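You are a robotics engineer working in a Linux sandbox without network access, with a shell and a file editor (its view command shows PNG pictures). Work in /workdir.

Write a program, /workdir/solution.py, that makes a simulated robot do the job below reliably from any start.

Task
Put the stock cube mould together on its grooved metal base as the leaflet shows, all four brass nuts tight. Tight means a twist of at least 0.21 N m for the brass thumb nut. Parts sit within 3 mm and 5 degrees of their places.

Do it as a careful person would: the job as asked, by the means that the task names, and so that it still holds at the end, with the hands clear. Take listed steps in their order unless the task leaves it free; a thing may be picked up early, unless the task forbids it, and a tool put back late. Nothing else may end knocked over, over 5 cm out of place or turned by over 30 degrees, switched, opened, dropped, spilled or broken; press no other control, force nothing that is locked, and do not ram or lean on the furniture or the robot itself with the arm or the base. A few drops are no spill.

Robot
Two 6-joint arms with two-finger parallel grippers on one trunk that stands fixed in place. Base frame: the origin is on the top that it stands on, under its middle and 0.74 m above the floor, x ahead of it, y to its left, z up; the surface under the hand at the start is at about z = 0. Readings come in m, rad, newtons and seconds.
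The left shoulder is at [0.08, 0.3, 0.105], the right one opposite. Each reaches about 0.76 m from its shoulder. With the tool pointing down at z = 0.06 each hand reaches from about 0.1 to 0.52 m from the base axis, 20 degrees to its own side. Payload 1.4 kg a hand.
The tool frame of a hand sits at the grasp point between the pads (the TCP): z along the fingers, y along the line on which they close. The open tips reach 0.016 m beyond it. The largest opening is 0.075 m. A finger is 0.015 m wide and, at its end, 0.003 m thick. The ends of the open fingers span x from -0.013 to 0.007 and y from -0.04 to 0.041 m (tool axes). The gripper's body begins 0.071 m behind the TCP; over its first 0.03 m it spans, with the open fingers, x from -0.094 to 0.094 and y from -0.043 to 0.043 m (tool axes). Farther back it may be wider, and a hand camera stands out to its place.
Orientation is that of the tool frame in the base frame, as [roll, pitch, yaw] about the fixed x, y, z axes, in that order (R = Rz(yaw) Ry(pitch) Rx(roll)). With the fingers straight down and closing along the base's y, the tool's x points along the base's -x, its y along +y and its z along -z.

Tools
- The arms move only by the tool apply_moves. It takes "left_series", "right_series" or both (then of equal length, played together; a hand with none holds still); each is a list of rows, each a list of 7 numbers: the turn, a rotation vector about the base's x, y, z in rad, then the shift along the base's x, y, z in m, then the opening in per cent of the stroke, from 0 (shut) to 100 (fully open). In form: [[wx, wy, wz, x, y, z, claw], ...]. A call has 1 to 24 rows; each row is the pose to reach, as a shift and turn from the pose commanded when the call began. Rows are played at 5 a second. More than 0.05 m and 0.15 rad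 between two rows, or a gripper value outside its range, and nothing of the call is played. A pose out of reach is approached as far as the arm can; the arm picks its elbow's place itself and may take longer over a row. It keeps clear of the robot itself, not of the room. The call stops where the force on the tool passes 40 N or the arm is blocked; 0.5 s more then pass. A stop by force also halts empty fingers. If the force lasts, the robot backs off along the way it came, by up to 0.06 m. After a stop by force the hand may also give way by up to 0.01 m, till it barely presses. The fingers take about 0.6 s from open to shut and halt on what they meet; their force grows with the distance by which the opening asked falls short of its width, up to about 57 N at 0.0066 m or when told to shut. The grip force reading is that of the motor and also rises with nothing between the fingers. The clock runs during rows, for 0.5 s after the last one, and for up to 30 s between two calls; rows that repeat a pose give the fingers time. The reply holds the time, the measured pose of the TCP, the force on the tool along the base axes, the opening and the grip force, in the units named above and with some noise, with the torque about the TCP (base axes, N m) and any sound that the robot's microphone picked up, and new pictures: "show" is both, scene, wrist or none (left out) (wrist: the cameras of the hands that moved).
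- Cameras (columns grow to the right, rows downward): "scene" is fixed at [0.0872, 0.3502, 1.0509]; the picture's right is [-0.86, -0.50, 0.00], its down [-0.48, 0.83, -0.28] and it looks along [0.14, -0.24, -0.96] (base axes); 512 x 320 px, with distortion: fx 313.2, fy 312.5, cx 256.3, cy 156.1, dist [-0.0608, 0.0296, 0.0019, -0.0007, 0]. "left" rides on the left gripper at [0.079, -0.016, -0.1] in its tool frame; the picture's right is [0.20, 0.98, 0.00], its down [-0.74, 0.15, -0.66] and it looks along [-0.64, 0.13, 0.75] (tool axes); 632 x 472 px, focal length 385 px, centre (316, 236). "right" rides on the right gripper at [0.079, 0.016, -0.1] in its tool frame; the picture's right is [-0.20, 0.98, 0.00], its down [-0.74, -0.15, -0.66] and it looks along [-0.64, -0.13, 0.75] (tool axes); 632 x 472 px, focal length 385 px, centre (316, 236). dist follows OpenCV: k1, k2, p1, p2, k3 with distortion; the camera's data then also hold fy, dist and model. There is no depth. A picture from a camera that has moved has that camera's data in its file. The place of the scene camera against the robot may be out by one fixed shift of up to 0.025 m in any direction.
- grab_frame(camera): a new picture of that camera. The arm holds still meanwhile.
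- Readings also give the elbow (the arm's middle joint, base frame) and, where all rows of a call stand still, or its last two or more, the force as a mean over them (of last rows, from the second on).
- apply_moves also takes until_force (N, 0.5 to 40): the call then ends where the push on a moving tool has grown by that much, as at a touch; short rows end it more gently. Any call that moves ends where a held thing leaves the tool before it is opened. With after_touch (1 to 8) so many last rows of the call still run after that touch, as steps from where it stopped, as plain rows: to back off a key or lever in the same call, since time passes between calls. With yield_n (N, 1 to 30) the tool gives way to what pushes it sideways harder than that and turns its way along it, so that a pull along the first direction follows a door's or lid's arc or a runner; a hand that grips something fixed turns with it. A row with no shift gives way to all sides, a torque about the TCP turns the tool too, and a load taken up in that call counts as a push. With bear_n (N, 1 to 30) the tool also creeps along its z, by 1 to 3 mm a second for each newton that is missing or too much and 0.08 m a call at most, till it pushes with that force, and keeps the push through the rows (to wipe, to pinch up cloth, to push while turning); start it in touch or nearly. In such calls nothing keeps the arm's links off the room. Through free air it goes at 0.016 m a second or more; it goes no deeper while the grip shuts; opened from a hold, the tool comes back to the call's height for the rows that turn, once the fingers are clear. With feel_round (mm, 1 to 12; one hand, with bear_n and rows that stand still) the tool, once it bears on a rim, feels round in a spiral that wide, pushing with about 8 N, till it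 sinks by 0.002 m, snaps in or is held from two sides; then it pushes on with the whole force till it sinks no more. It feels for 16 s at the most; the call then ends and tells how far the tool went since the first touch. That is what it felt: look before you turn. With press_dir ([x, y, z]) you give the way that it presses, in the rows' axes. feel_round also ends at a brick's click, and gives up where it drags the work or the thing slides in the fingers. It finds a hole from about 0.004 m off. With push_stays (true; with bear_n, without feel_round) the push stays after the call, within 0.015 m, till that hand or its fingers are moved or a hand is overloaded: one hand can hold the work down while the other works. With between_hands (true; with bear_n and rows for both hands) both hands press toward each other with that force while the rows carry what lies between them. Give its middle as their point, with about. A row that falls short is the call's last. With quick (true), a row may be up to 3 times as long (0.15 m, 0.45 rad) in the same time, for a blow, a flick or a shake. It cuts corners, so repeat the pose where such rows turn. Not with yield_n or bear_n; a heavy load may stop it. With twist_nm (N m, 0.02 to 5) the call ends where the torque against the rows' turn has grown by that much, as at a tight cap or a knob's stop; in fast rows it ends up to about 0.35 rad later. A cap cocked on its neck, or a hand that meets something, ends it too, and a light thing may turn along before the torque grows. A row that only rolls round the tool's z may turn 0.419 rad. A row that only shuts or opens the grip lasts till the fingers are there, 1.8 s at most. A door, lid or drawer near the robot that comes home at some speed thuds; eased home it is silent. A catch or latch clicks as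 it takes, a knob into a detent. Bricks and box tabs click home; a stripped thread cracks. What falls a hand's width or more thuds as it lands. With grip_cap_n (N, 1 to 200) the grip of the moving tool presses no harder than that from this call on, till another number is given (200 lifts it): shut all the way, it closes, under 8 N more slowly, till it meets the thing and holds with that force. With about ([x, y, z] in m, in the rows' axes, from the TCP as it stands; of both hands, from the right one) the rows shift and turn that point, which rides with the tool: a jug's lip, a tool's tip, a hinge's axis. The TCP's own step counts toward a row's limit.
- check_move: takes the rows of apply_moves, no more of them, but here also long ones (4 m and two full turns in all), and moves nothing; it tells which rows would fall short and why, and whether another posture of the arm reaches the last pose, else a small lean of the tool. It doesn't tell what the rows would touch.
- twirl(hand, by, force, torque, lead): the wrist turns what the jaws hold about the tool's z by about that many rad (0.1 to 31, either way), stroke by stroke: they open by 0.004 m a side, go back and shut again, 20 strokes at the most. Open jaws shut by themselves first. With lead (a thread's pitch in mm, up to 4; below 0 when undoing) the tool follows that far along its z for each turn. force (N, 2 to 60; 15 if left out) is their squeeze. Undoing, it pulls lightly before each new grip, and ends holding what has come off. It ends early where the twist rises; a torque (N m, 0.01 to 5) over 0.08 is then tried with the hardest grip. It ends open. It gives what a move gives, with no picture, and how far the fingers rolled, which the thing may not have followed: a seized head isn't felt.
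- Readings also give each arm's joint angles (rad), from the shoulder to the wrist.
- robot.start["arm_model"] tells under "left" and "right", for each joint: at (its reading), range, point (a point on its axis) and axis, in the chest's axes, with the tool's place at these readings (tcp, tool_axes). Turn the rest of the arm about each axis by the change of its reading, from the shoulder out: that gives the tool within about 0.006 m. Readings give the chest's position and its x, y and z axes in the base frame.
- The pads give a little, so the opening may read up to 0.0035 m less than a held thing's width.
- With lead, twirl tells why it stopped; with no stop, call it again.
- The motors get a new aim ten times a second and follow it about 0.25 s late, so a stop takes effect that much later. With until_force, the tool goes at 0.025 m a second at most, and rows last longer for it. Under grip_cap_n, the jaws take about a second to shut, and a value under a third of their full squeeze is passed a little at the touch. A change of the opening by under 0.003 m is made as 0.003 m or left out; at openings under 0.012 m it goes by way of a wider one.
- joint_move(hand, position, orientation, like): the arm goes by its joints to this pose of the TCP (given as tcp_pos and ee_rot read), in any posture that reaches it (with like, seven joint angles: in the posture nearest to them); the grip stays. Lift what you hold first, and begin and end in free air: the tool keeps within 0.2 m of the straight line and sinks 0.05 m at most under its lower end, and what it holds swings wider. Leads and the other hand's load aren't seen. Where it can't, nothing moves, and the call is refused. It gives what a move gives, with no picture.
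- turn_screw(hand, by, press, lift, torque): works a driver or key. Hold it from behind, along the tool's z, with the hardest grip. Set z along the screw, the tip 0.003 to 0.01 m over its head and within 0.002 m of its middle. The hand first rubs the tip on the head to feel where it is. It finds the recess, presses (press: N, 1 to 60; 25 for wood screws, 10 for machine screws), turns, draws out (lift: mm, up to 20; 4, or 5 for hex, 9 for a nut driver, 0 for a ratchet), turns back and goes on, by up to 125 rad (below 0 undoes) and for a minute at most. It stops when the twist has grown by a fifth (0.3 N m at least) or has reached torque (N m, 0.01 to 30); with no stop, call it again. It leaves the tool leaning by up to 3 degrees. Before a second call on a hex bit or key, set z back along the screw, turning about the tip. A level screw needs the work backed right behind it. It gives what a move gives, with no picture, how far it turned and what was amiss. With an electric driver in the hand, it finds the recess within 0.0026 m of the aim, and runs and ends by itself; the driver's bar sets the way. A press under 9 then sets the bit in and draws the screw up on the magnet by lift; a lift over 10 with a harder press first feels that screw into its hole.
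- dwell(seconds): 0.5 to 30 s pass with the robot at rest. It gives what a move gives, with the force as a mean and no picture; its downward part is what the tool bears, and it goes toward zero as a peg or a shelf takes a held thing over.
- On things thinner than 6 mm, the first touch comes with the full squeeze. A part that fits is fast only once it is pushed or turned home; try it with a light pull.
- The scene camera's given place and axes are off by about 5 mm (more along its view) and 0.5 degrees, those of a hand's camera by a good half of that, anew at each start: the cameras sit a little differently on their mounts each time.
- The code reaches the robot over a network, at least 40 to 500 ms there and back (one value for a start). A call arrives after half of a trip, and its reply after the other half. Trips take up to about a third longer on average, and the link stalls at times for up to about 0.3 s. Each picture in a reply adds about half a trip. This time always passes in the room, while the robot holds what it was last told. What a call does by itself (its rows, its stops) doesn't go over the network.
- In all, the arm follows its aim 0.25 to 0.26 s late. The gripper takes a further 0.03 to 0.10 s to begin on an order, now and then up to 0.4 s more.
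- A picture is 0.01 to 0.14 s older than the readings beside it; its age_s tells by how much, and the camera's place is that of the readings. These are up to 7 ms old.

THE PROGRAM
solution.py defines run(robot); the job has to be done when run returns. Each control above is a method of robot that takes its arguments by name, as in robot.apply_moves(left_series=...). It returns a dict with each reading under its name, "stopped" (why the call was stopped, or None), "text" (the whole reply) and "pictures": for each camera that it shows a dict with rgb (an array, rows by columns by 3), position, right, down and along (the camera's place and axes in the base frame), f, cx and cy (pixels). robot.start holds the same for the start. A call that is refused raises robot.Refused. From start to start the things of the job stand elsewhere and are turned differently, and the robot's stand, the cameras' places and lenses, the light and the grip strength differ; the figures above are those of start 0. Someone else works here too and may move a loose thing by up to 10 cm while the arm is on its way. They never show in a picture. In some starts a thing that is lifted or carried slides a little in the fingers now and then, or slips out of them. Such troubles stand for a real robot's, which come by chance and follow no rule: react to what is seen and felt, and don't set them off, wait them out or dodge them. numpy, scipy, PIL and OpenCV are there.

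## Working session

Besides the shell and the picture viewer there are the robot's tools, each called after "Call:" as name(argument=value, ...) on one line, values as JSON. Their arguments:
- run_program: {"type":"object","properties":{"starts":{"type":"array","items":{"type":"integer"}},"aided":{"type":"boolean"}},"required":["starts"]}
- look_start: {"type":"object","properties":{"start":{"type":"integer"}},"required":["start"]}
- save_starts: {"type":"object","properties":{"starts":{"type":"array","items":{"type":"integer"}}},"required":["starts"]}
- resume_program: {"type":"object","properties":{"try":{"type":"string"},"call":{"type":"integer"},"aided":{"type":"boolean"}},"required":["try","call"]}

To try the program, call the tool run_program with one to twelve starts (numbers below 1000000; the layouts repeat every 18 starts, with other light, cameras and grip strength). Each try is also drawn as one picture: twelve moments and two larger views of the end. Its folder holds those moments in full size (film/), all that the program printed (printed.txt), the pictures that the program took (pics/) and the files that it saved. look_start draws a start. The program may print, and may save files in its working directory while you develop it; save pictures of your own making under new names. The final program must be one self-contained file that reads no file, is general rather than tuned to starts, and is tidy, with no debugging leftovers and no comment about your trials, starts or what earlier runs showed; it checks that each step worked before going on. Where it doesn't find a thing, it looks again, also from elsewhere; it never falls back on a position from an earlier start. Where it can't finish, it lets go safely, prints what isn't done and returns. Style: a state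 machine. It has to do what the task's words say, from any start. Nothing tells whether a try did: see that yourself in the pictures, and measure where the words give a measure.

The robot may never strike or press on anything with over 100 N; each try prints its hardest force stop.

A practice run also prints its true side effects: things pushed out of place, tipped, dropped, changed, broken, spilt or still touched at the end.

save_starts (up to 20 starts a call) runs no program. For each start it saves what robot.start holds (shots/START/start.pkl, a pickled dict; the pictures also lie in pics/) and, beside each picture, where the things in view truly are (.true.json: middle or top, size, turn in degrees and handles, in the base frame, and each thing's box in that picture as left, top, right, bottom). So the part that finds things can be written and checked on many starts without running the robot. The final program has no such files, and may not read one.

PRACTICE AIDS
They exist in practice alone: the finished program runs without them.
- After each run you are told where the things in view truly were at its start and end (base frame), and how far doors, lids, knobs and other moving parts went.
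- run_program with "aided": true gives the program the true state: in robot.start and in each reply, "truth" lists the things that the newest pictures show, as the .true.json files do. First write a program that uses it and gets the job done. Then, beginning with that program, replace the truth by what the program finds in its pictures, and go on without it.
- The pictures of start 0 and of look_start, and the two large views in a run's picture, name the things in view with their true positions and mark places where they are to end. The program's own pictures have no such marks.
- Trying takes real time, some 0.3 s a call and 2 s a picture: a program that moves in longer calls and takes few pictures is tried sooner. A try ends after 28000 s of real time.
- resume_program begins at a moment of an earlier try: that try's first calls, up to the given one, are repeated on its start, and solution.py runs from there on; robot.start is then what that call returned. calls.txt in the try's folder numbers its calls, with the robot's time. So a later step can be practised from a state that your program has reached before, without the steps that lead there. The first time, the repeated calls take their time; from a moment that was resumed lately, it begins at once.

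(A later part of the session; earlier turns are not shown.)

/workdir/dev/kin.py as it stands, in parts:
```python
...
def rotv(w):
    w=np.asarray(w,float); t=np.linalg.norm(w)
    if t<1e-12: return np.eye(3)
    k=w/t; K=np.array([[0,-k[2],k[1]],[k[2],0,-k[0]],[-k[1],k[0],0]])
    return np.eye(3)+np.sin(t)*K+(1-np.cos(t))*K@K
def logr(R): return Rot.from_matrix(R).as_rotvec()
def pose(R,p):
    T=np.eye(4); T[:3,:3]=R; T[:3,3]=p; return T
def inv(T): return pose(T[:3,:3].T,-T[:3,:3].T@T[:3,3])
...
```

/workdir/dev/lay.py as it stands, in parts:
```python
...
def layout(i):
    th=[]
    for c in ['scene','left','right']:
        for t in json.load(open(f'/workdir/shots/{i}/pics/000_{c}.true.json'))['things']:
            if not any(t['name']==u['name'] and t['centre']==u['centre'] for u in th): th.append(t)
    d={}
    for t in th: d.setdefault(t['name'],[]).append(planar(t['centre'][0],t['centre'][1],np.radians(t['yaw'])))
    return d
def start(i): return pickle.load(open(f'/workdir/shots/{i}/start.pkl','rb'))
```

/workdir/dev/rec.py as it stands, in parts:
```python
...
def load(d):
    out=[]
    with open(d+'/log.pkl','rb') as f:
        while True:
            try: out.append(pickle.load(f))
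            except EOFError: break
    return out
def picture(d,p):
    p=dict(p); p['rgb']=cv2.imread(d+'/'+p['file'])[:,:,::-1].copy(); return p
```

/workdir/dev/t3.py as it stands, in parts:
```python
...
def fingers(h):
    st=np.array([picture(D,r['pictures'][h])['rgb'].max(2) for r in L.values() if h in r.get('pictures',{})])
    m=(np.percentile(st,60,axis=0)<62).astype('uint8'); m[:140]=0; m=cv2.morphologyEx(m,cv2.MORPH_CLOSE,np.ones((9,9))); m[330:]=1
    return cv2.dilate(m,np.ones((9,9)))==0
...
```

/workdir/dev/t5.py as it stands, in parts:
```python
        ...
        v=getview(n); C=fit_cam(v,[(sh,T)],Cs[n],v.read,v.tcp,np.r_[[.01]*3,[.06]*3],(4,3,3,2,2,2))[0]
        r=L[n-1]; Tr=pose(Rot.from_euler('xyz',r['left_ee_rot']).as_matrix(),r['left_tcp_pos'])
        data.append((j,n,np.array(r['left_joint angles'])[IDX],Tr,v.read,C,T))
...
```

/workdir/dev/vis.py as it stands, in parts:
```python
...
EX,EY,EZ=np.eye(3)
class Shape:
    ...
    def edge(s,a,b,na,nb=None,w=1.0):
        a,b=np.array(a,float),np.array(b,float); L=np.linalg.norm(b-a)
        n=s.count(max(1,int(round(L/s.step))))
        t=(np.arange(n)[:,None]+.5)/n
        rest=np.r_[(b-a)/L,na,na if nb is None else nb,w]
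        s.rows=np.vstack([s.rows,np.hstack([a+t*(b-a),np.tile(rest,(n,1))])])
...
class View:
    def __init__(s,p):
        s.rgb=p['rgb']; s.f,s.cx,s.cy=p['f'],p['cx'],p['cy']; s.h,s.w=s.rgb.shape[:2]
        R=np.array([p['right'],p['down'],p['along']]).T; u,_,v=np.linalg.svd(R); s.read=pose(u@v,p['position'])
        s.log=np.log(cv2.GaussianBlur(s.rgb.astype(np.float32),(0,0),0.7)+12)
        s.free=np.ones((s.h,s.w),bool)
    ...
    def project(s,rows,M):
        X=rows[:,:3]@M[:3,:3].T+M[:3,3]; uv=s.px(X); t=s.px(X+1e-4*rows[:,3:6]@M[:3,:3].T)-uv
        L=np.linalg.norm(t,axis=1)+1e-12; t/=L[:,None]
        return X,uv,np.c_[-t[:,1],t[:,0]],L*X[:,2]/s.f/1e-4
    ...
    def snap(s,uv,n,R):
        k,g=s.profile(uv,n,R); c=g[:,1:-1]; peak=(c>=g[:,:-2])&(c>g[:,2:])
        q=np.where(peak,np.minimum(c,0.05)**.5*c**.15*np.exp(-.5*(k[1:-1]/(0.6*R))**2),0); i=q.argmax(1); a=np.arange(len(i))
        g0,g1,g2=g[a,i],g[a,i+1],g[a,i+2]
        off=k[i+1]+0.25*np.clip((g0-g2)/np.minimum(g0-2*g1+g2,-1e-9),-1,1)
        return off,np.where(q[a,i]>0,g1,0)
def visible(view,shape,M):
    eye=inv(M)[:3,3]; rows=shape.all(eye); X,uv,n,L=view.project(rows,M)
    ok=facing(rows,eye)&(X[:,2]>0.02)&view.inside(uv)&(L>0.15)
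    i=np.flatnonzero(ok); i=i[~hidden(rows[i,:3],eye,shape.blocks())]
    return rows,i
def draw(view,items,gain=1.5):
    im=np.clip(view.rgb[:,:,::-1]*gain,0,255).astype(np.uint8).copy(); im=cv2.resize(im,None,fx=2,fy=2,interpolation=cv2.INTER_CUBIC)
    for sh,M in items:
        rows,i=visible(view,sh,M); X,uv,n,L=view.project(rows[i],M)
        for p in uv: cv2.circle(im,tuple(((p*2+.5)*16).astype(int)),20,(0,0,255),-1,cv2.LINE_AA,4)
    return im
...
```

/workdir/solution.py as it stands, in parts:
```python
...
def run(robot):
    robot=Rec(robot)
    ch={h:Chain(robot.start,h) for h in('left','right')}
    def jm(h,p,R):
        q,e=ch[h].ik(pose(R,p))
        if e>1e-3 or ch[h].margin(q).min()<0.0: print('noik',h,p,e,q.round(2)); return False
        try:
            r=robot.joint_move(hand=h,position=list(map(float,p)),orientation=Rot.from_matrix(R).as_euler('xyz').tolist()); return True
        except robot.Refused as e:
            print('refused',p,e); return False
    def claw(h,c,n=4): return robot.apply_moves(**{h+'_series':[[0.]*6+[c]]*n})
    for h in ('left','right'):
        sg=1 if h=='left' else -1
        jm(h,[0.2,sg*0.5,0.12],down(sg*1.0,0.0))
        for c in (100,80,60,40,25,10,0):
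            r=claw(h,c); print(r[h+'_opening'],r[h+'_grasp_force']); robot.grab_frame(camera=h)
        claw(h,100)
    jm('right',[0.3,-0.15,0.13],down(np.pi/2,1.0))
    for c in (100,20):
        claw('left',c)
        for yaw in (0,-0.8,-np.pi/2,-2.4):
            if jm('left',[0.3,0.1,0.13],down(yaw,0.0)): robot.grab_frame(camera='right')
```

View /workdir/dev/a.png

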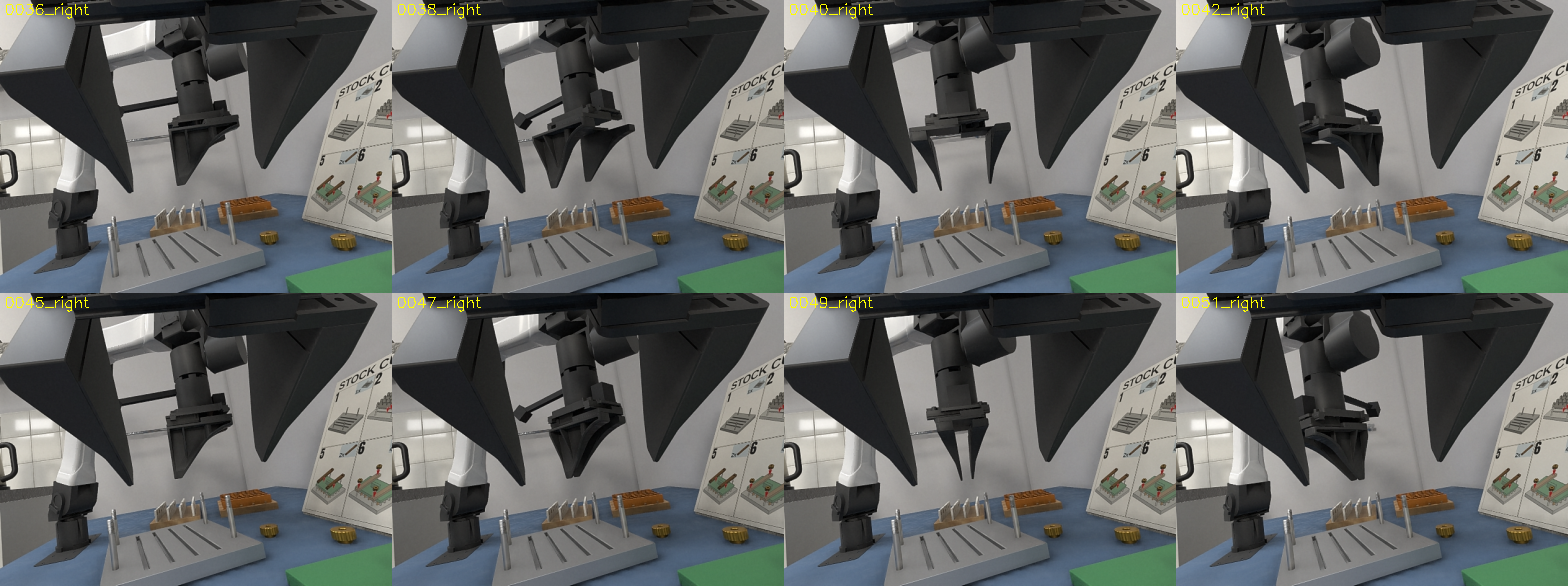

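View /workdir/dev/b.png

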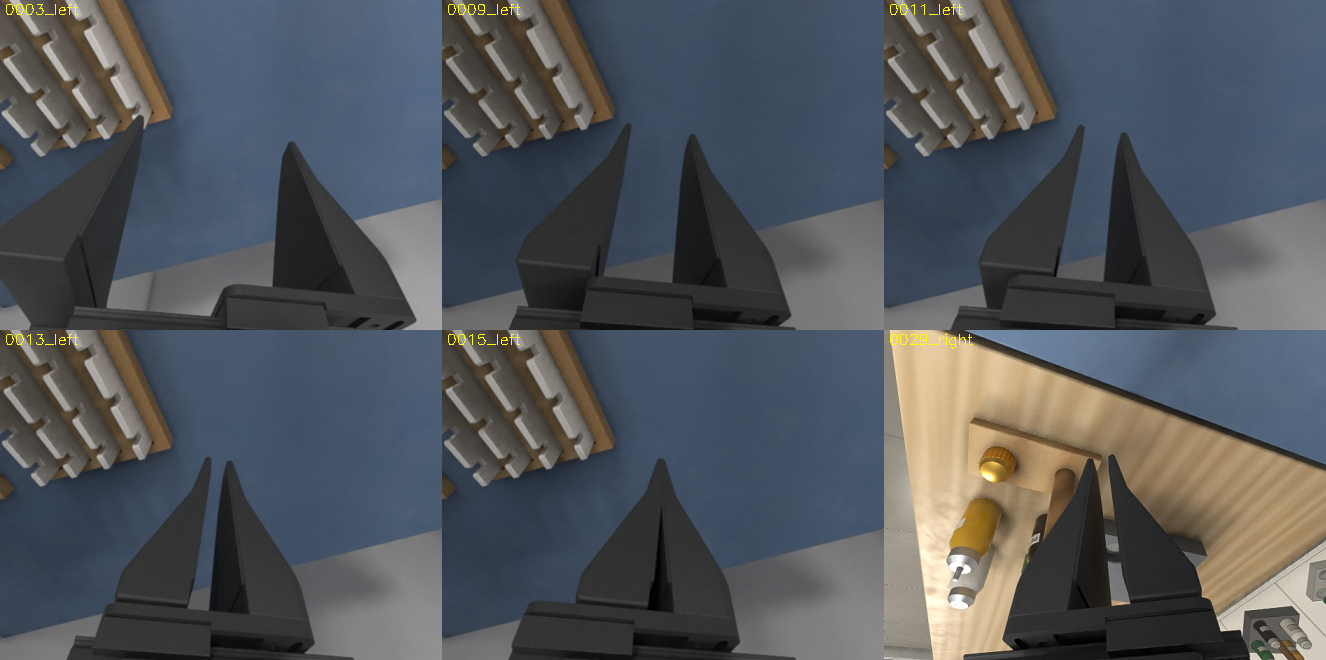

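```bash
cd /workdir/runs/005_start1/im; python3 -c "
import cv2,numpy as np
def z(f,x,y,w,h,s,r=False): 
    im=cv2.imread(f)
    if r: im=im[::-1,::-1]
    im=im[y:y+h,x:x+w]; im=(255*(im/255.)**0.55).astype('uint8'); return cv2.resize(im,None,fx=s,fy=s,interpolation=cv2.INTER_CUBIC)
cv2.imwrite('/workdir/dev/a.png',np.vstack([np.hstack([z('0003_left.png',100,150,130,130,4),z('0003_left.png',370,180,130,130,4),z('0013_left.png',250,160,130,130,4)]),np.hstack([z('0036_right.png',260,180,130,130,4,1),z('0040_right.png',200,180,130,130,4,1),z('0049_right.png',220,180,130,130,4,1)])]))
"
```

```text
(no output)
```

View /workdir/dev/a.png

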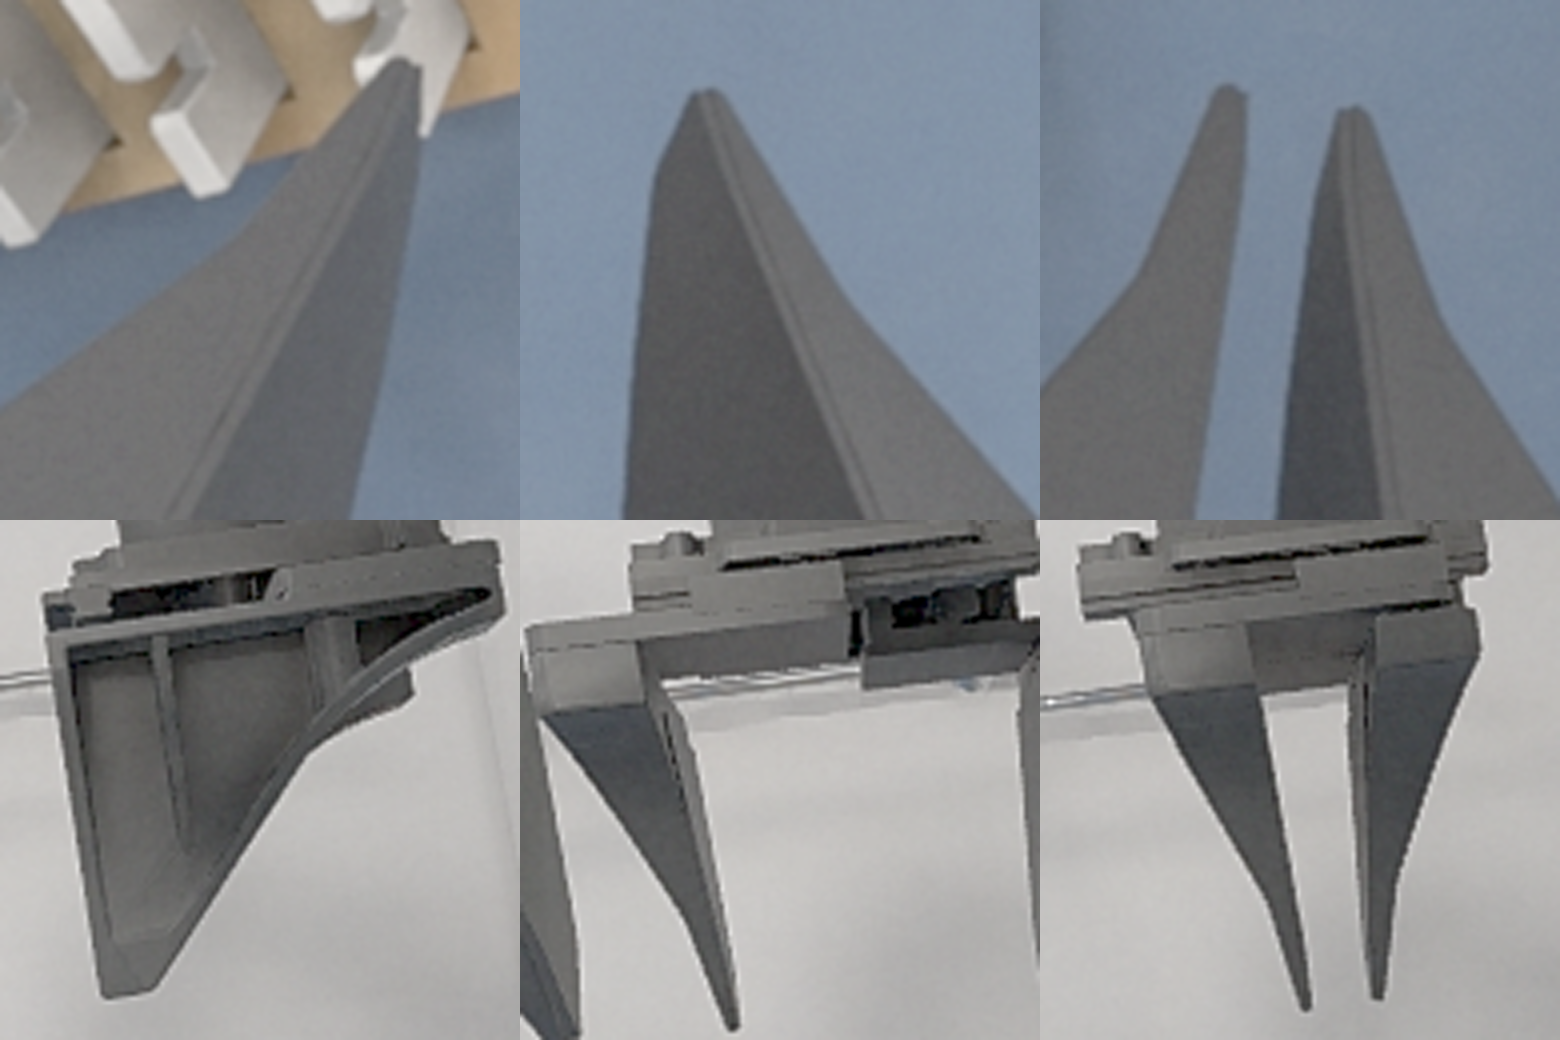

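```bash
cd /workdir; cat > dev/t6.py <<'E'
import sys; sys.path.insert(0,'dev')
from vis import *; from rec import *; from lay import *
def fingers(g,op):
    s=Shape(0.002)
    for e in (-1,1):
        P=lambda k:[g[k+'x'],e*(op/2+g[k+'y']),g[k+'z']]
        A,B,C,D,E,F,G=map(P,'ABCDEFG'); inn=-e*EY
        s.edge(A,B,EX,w=3); s.edge(B,C,EX); s.edge(C,D,EX,w=.3); s.edge(A,E,-inn,w=.5); s.edge(A,F,inn); s.edge(F,G,inn,w=.5)
    return s
g=dict(Ax=.006,Ay=0,Az=.016,Bx=.006,By=.003,Bz=.016,Cx=.006,Cy=.007,Cz=-.010,Dx=.006,Dy=.018,Dz=-.045,Ex=.006,Ey=0,Ez=-.045,Fx=-.007,Fy=0,Fz=.016,Gx=-.042,Gy=0,Gz=-.03)
fixed=['Az','Dz','Ez','Gz']
def tool(r,h): return pose(Rot.from_euler('xyz',r[h+'_ee_rot']).as_matrix(),r[h+'_tcp_pos'])
obs=[];Xs={'left':[],'right':[]}
for i in range(18):
    s=start(i)
    for h in Xs:
        v=View(s['pictures'][h]); Xs[h].append(inv(tool(s,h))@v.read); obs.append((h,(i,h),v,s[h+'_opening']))
X0={h:pose(Rot.from_matrix([x[:3,:3] for x in Xs[h]]).mean().as_matrix(),np.mean([x[:3,3] for x in Xs[h]],0)) for h in Xs}
print({h:(X0[h][:3,3].round(5),logr(X0[h][:3,:3]).round(4)) for h in X0})
D='runs/005_start1'; L=load(D)
for k,(n,name,kw,r,dt) in enumerate(L):
    if name=='grab_frame' and n<18:
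        h=kw['camera']; obs.append((h,(1,h),View(picture(D,r['pictures'][h])),L[k-1][3][h+'_opening']))
ids=sorted({o[1] for o in obs}); U={k:np.zeros(6) for k in ids}; sig=np.r_[[.003]*3,[.005]*3]
keys=[k for k in g if k not in fixed]; K=len(keys)
def cam(h,u): return X0[h]@pose(rotv(u[3:]),u[:3])
for it,R in enumerate([25,25,20,20,14,14,10,10,8,6,6,5,4,4,3,3,3,3,2,2,2]):
    H=np.diag(np.r_[np.full(K,1/.002**2),np.tile(1/sig**2,len(ids))*3]); b=np.r_[np.zeros(K),np.concatenate([-U[k]/sig**2*3 for k in ids])]; sc=[]
    cache={}
    for h,k,v,op in obs:
        if op not in cache:
            Shape.fixed=None; sh=fingers(g,op); Shape.fixed=sh.ns; cache[op]=sh,[fingers(dict(g,**{q:g[q]+1e-5}),op) for q in keys]; Shape.fixed=None
        sh,ds=cache[op]; M=inv(cam(h,U[k])); rows,i=visible(v,sh,M)
        if op<0.001: i=i[(rows[i,6]==1)]
        X,uv,nn,_=v.project(rows[i],M); off,st=v.snap(uv,nn,R); J=np.zeros((len(i),len(H))); j=K+6*ids.index(k)
        for a,d in enumerate(ds): J[:,a]=((v.project(d.rows[i],M)[1]-uv)*nn).sum(1)/1e-5*(it>2)
        for a in range(6): J[:,j+a]=((v.project(rows[i],inv(cam(h,U[k]+np.eye(6)[a]*1e-5)))[1]-uv)*nn).sum(1)/1e-5
        w=rows[i,12]*np.clip(st/0.03,0,1)**2/(1+(off/(0.35*R))**2)**2/(1+R*R/8); H+=J.T@(J*w[:,None]); b+=J.T@(w*off); sc.append(np.mean(np.abs(off)<.7))
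    d=np.linalg.solve(H,b)
    for a,q in enumerate(keys): g[q]+=d[a]
    for a,k in enumerate(ids): U[k]+=d[K+6*a:K+6*a+6]
print({k:round(v*1000,2) for k,v in g.items()}); print(np.round(sc,2))
for h in X0:
    u=np.array([U[k] for k in ids if k[1]==h]); print(h,(u.mean(0)*1000).round(2),(u.std(0)*1000).round(2))
print((U[(0,'left')]*1000).round(1))
ims=[draw(o[2],[(fingers(g,o[3]),inv(cam(o[0],U[o[1]])))],2)[300:700,200:1000] for o in (obs[0],obs[5],obs[40],obs[41])]
cv2.imwrite('dev/a.png',np.vstack([np.hstack(ims[:2]),np.hstack(ims[2:])]))
E
OMP_NUM_THREADS=1 python3 dev/t6.py | sed 's/np.float64//g'
```

```text
{'left': (array([ 0.07903, -0.01673, -0.10074]), array([-0.5998, -0.4882,  1.3038])), 'right': (array([ 0.07922,  0.01565, -0.0994 ]), array([-0.5153, -0.6328,  1.6899]))}
{'Ax': (5.54), 'Ay': (0.12), 'Az': 16.0, 'Bx': (5.89), 'By': (2.74), 'Bz': (15.85), 'Cx': (5.92), 'Cy': (7.65), 'Cz': (-11.25), 'Dx': (6.18), 'Dy': (21.55), 'Dz': -45.0, 'Ex': (5.69), 'Ey': (2.58), 'Ez': -45.0, 'Fx': (-7.39), 'Fy': (-0.15), 'Fz': (14.53), 'Gx': (-45.92), 'Gy': (1.89), 'Gz': -30.0}
[0.79 0.68 0.86 0.92 0.87 0.91 0.9  0.94 0.91 0.54 0.9  0.91 0.93 0.96
 0.95 0.88 0.94 0.96 0.6  0.93 0.78 0.64 0.9  0.96 0.83 0.92 0.91 0.93
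 0.91 0.96 0.88 0.95 0.91 0.91 0.94 0.92 0.92 0.93 0.93 0.95 0.97 0.82
 0.11]
left [ 0.16 -0.68  0.14  0.18  0.02  0.71] [2.17 1.62 2.27 0.95 0.82 1.16]
right [ 0.45  0.84 -0.42 -0.28  0.13  0.33] [1.46 1.66 2.32 0.63 0.77 1.91]
[-1.4 -4.6  2.   1.1 -0.5  0.7]
```

View /workdir/dev/a.png

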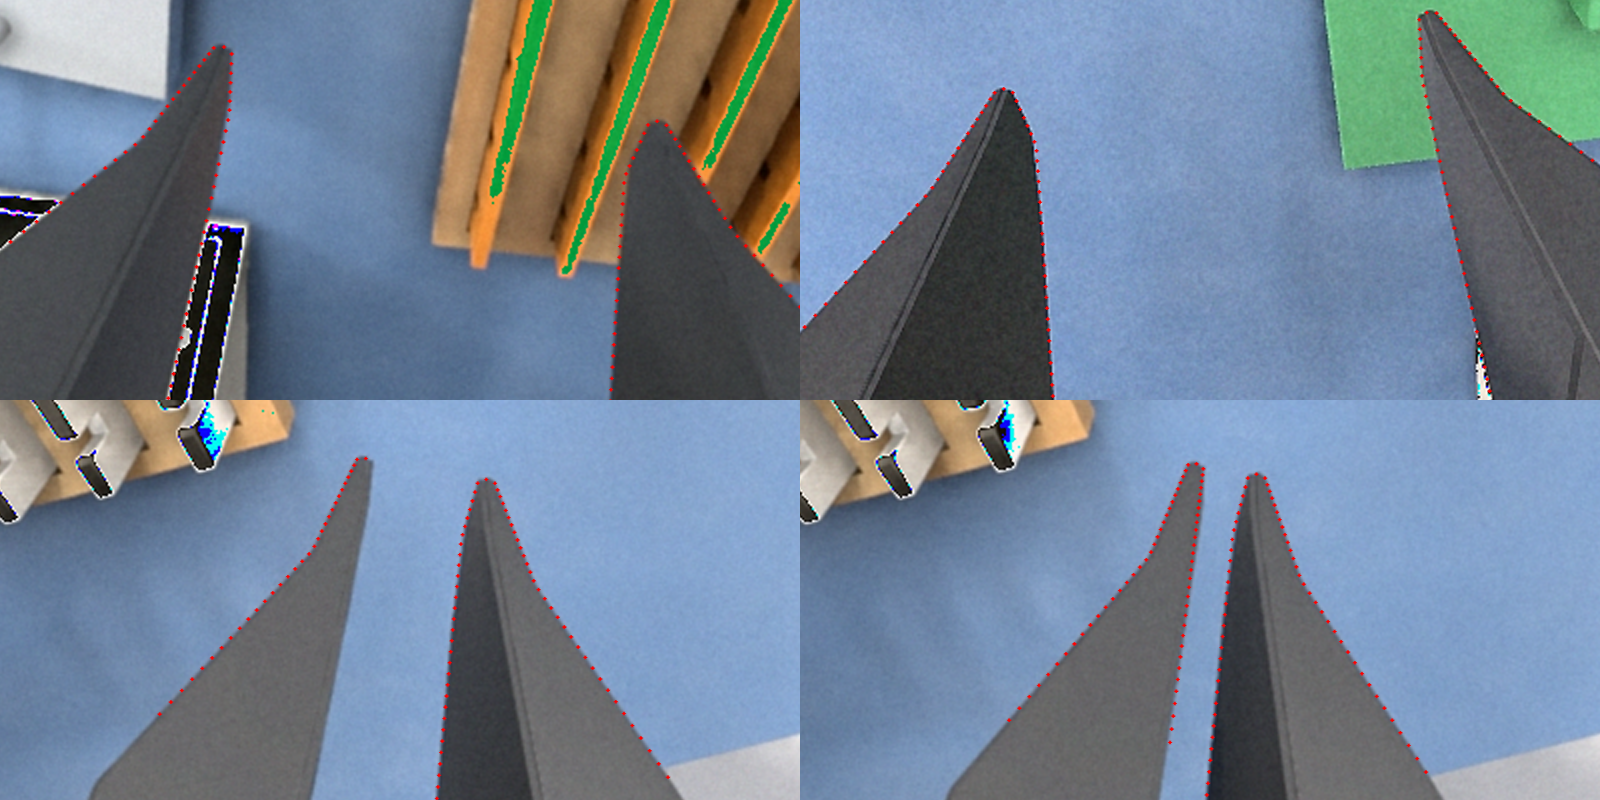

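```bash
cd /workdir; cat > dev/t7.py <<'E'
import sys; sys.path.insert(0,'dev')
from vis import *; from lay import *
def ortho(p,z,res=0.004):
    xs=np.arange(0.85,-0.1,-res); ys=np.arange(0.85,-0.85,-res); X,Y=np.meshgrid(xs,ys,indexing='ij')
    P=np.stack([X,Y,0*X+z],-1)-p['position']; c=P@np.array([p['right'],p['down'],p['along']]).T
    x,y=c[...,0]/c[...,2],c[...,1]/c[...,2]; k=p.get('dist',np.zeros(5)); r=x*x+y*y; f=1+k[0]*r+k[1]*r*r
    u=p['f']*(x*f+2*k[2]*x*y+k[3]*(r+2*x*x))+p['cx']-.5; v=p.get('fy',p['f'])*(y*f+k[2]*(r+2*y*y)+2*k[3]*x*y)+p['cy']-.5
    return cv2.remap(p['rgb'],u.astype('f'),v.astype('f'),cv2.INTER_LINEAR)[:,:,::-1].copy()
ims=[]
for i in [0,2,3,5,6,7,8,11,13,14,15,16]:
    s=start(i); im=ortho(s['pictures']['scene'],0.0); im=np.clip(im*1.4,0,255).astype('uint8')
    for x in (0.5,0.6,0.7): cv2.line(im,(0,int((.85-x)/.004)),(500,int((.85-x)/.004)),(0,0,255),1)
    for y in (-.6,0,.6): cv2.line(im,(int((.85-y)/.004),0),(int((.85-y)/.004),300),(0,0,255),1)
    for k,v in layout(i).items():
        for T in v: cv2.circle(im,(int((.85-T[1,3])/.004),int((.85-T[0,3])/.004)),2,(0,255,255),-1)
    cv2.putText(im,str(i),(5,20),0,.7,(0,255,255),2); ims.append(im)
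cv2.imwrite('dev/a.png',np.vstack([np.hstack(ims[r:r+3]) for r in range(0,12,3)]))
E
python3 dev/t7.py
```

```text
(no output)
```

View /workdir/dev/a.png

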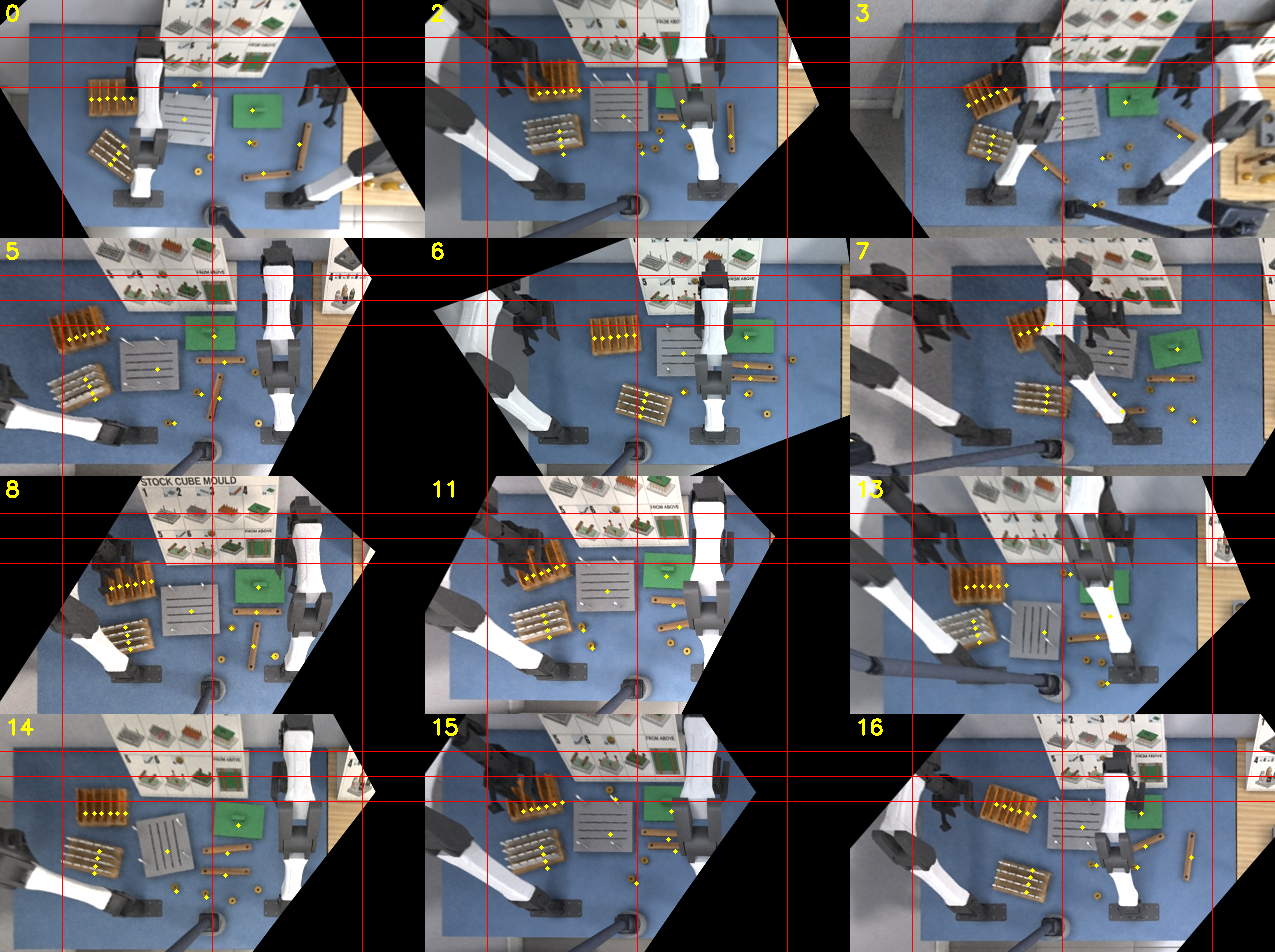

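```bash
cd /workdir; ls . dev runs; cat > dev/t8.py <<'E'
import sys; sys.path.insert(0,'dev')
from vis import *; from lay import *; from rec import *
# chromaticity of known regions in wrist pictures
import collections
def chroma(rgb):
    l=np.log(cv2.GaussianBlur(rgb.astype('f'),(0,0),1.0)+6); return np.stack([l[...,0]-l[...,1],l[...,2]-l[...,1],l.mean(2)],-1)
for cam in ('left','scene'):
  H=np.zeros((300,400))
  for i in range(18):
    s=start(i)
    for h in (('left','right') if cam=='left' else ('scene',)):
        c=chroma(s['pictures'][h]['rgb']); c=c[:300].reshape(-1,3) if cam=='left' else c.reshape(-1,3)
        b=c[(c[:,1]-c[:,0]>0.42)&(c[:,1]>0.12)]; m=np.median(b,0); print(h[0],i,m.round(2),end=' | ')
        d=c-m; H+=np.histogram2d(d[:,1],d[:,0],bins=(300,400),range=[[-2.2,.8],[-1.5,2.5]])[0]
  print()
  im=cv2.applyColorMap((np.log1p(H)/np.log1p(H.max())*255).astype('uint8'),cv2.COLORMAP_JET); im=cv2.resize(im,None,fx=2,fy=2)
  for v in np.arange(-2,1,.5): cv2.line(im,(0,int((v+2.2)*200)),(800,int((v+2.2)*200)),(255,255,255),1); cv2.putText(im,str(v),(0,int((v+2.2)*200)),0,.5,(255,255,255))
  for v in np.arange(-1,2.5,.5): cv2.line(im,(int((v+1.5)*200),0),(int((v+1.5)*200),600),(255,255,255),1); cv2.putText(im,str(v),(int((v+1.5)*200),15),0,.5,(255,255,255))
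  cv2.imwrite(f'dev/h_{cam}.png',im)
cv2.imwrite('dev/a.png',np.hstack([cv2.imread('dev/h_left.png'),cv2.imread('dev/h_scene.png')]))
E
python3 dev/t8.py
```

```text
.:
dev
pics
runs
shots
solution.py
start0

dev:
__pycache__
a.png
b.png
bar.pkl
bar.png
base.pkl
base.png
crack.pkl
crack.png
geo.py
kin.py
lay.py
lid.pkl
lid.png
lrack.pkl
lrack.png
m0.png
m1.png
mont.py
montage.py
reach.py
rec.py
t1.py
t2.py
t3.py
t4.py
t5.py
t6.py
t7.py
truths.py
vis.py

runs:
002_start1
003_start0
004_start0
005_start1
l 0 [-0.21  0.22  4.28] | r 0 [-0.22  0.22  4.55] | l 1 [-0.2   0.22  4.67] | r 1 [nan nan nan] | l 2 [-0.2   0.23  4.48] | r 2 [-0.2   0.23  4.46] | l 3 [-0.21  0.23  4.49] | r 3 [-0.19  0.23  4.36] | l 4 [-0.21  0.24  4.46] | r 4 [-0.2   0.24  4.53] | l 5 [nan nan nan] | r 5 [-0.21  0.22  4.66] | l 6 [-0.21  0.21  4.31] | r 6 [-0.22  0.21  4.06] | l 7 [nan nan nan] | r 7 [nan nan nan] | l 8 [-0.2   0.22  4.28] | r 8 [-0.19  0.24  4.57] | l 9 [-0.19  0.29  4.62] | r 9 [-0.2   0.25  4.54] | l 10 [-0.2   0.23  4.48] | r 10 [-0.26  0.27  4.34] | l 11 [-0.2   0.24  4.52] | r 11 [-0.23  0.24  4.61] | l 12 [-0.24  0.26  4.61] | r 12 [-0.22  0.23  4.57] | l 13 [-0.2   0.23  4.26] | r 13 [-0.21  0.22  4.53] | l 14 [nan nan nan] | r 14 [nan nan nan] | l 15 [-0.2   0.23  4.36] | r 15 [-0.24  0.23  4.56] | l 16 [nan nan nan] | r 16 [-0.2   0.22  4.46] | l 17 [-0.25  0.27  4.58] | r 17 [-0.27  0.28  4.51] | 
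s 0 [-0.21  0.22  4.38] | s 1 [-0.21  0.22  4.16] | s 2 [-0.22  0.22  4.46] | s 3 [-0.21  0.22  4.48] | s 4 [-0.2   0.24  4.35] | s 5 [-0.2   0.23  4.38] | s 6 [-0.23  0.22  4.48] | s 7 [-0.2   0.23  4.42] | s 8 [-0.2   0.22  4.2 ] | s 9 [-0.21  0.26  4.46] | s 10 [-0.2   0.23  4.17] | s 11 [-0.19  0.24  4.36] | s 12 [-0.2   0.25  4.4 ] | s 13 [-0.21  0.23  4.54] | s 14 [-0.21  0.21  4.09] | s 15 [-0.2   0.24  4.41] | s 16 [-0.19  0.24  4.51] | s 17 [-0.24  0.27  4.37] | 
numpy/_core/fromnumeric.py:3860: RuntimeWarning: Mean of empty slice.
  return _methods._mean(a, axis=axis, dtype=dtype,
numpy/_core/_methods.py:136: RuntimeWarning: invalid value encountered in divide
  ret = um.true_divide(
```

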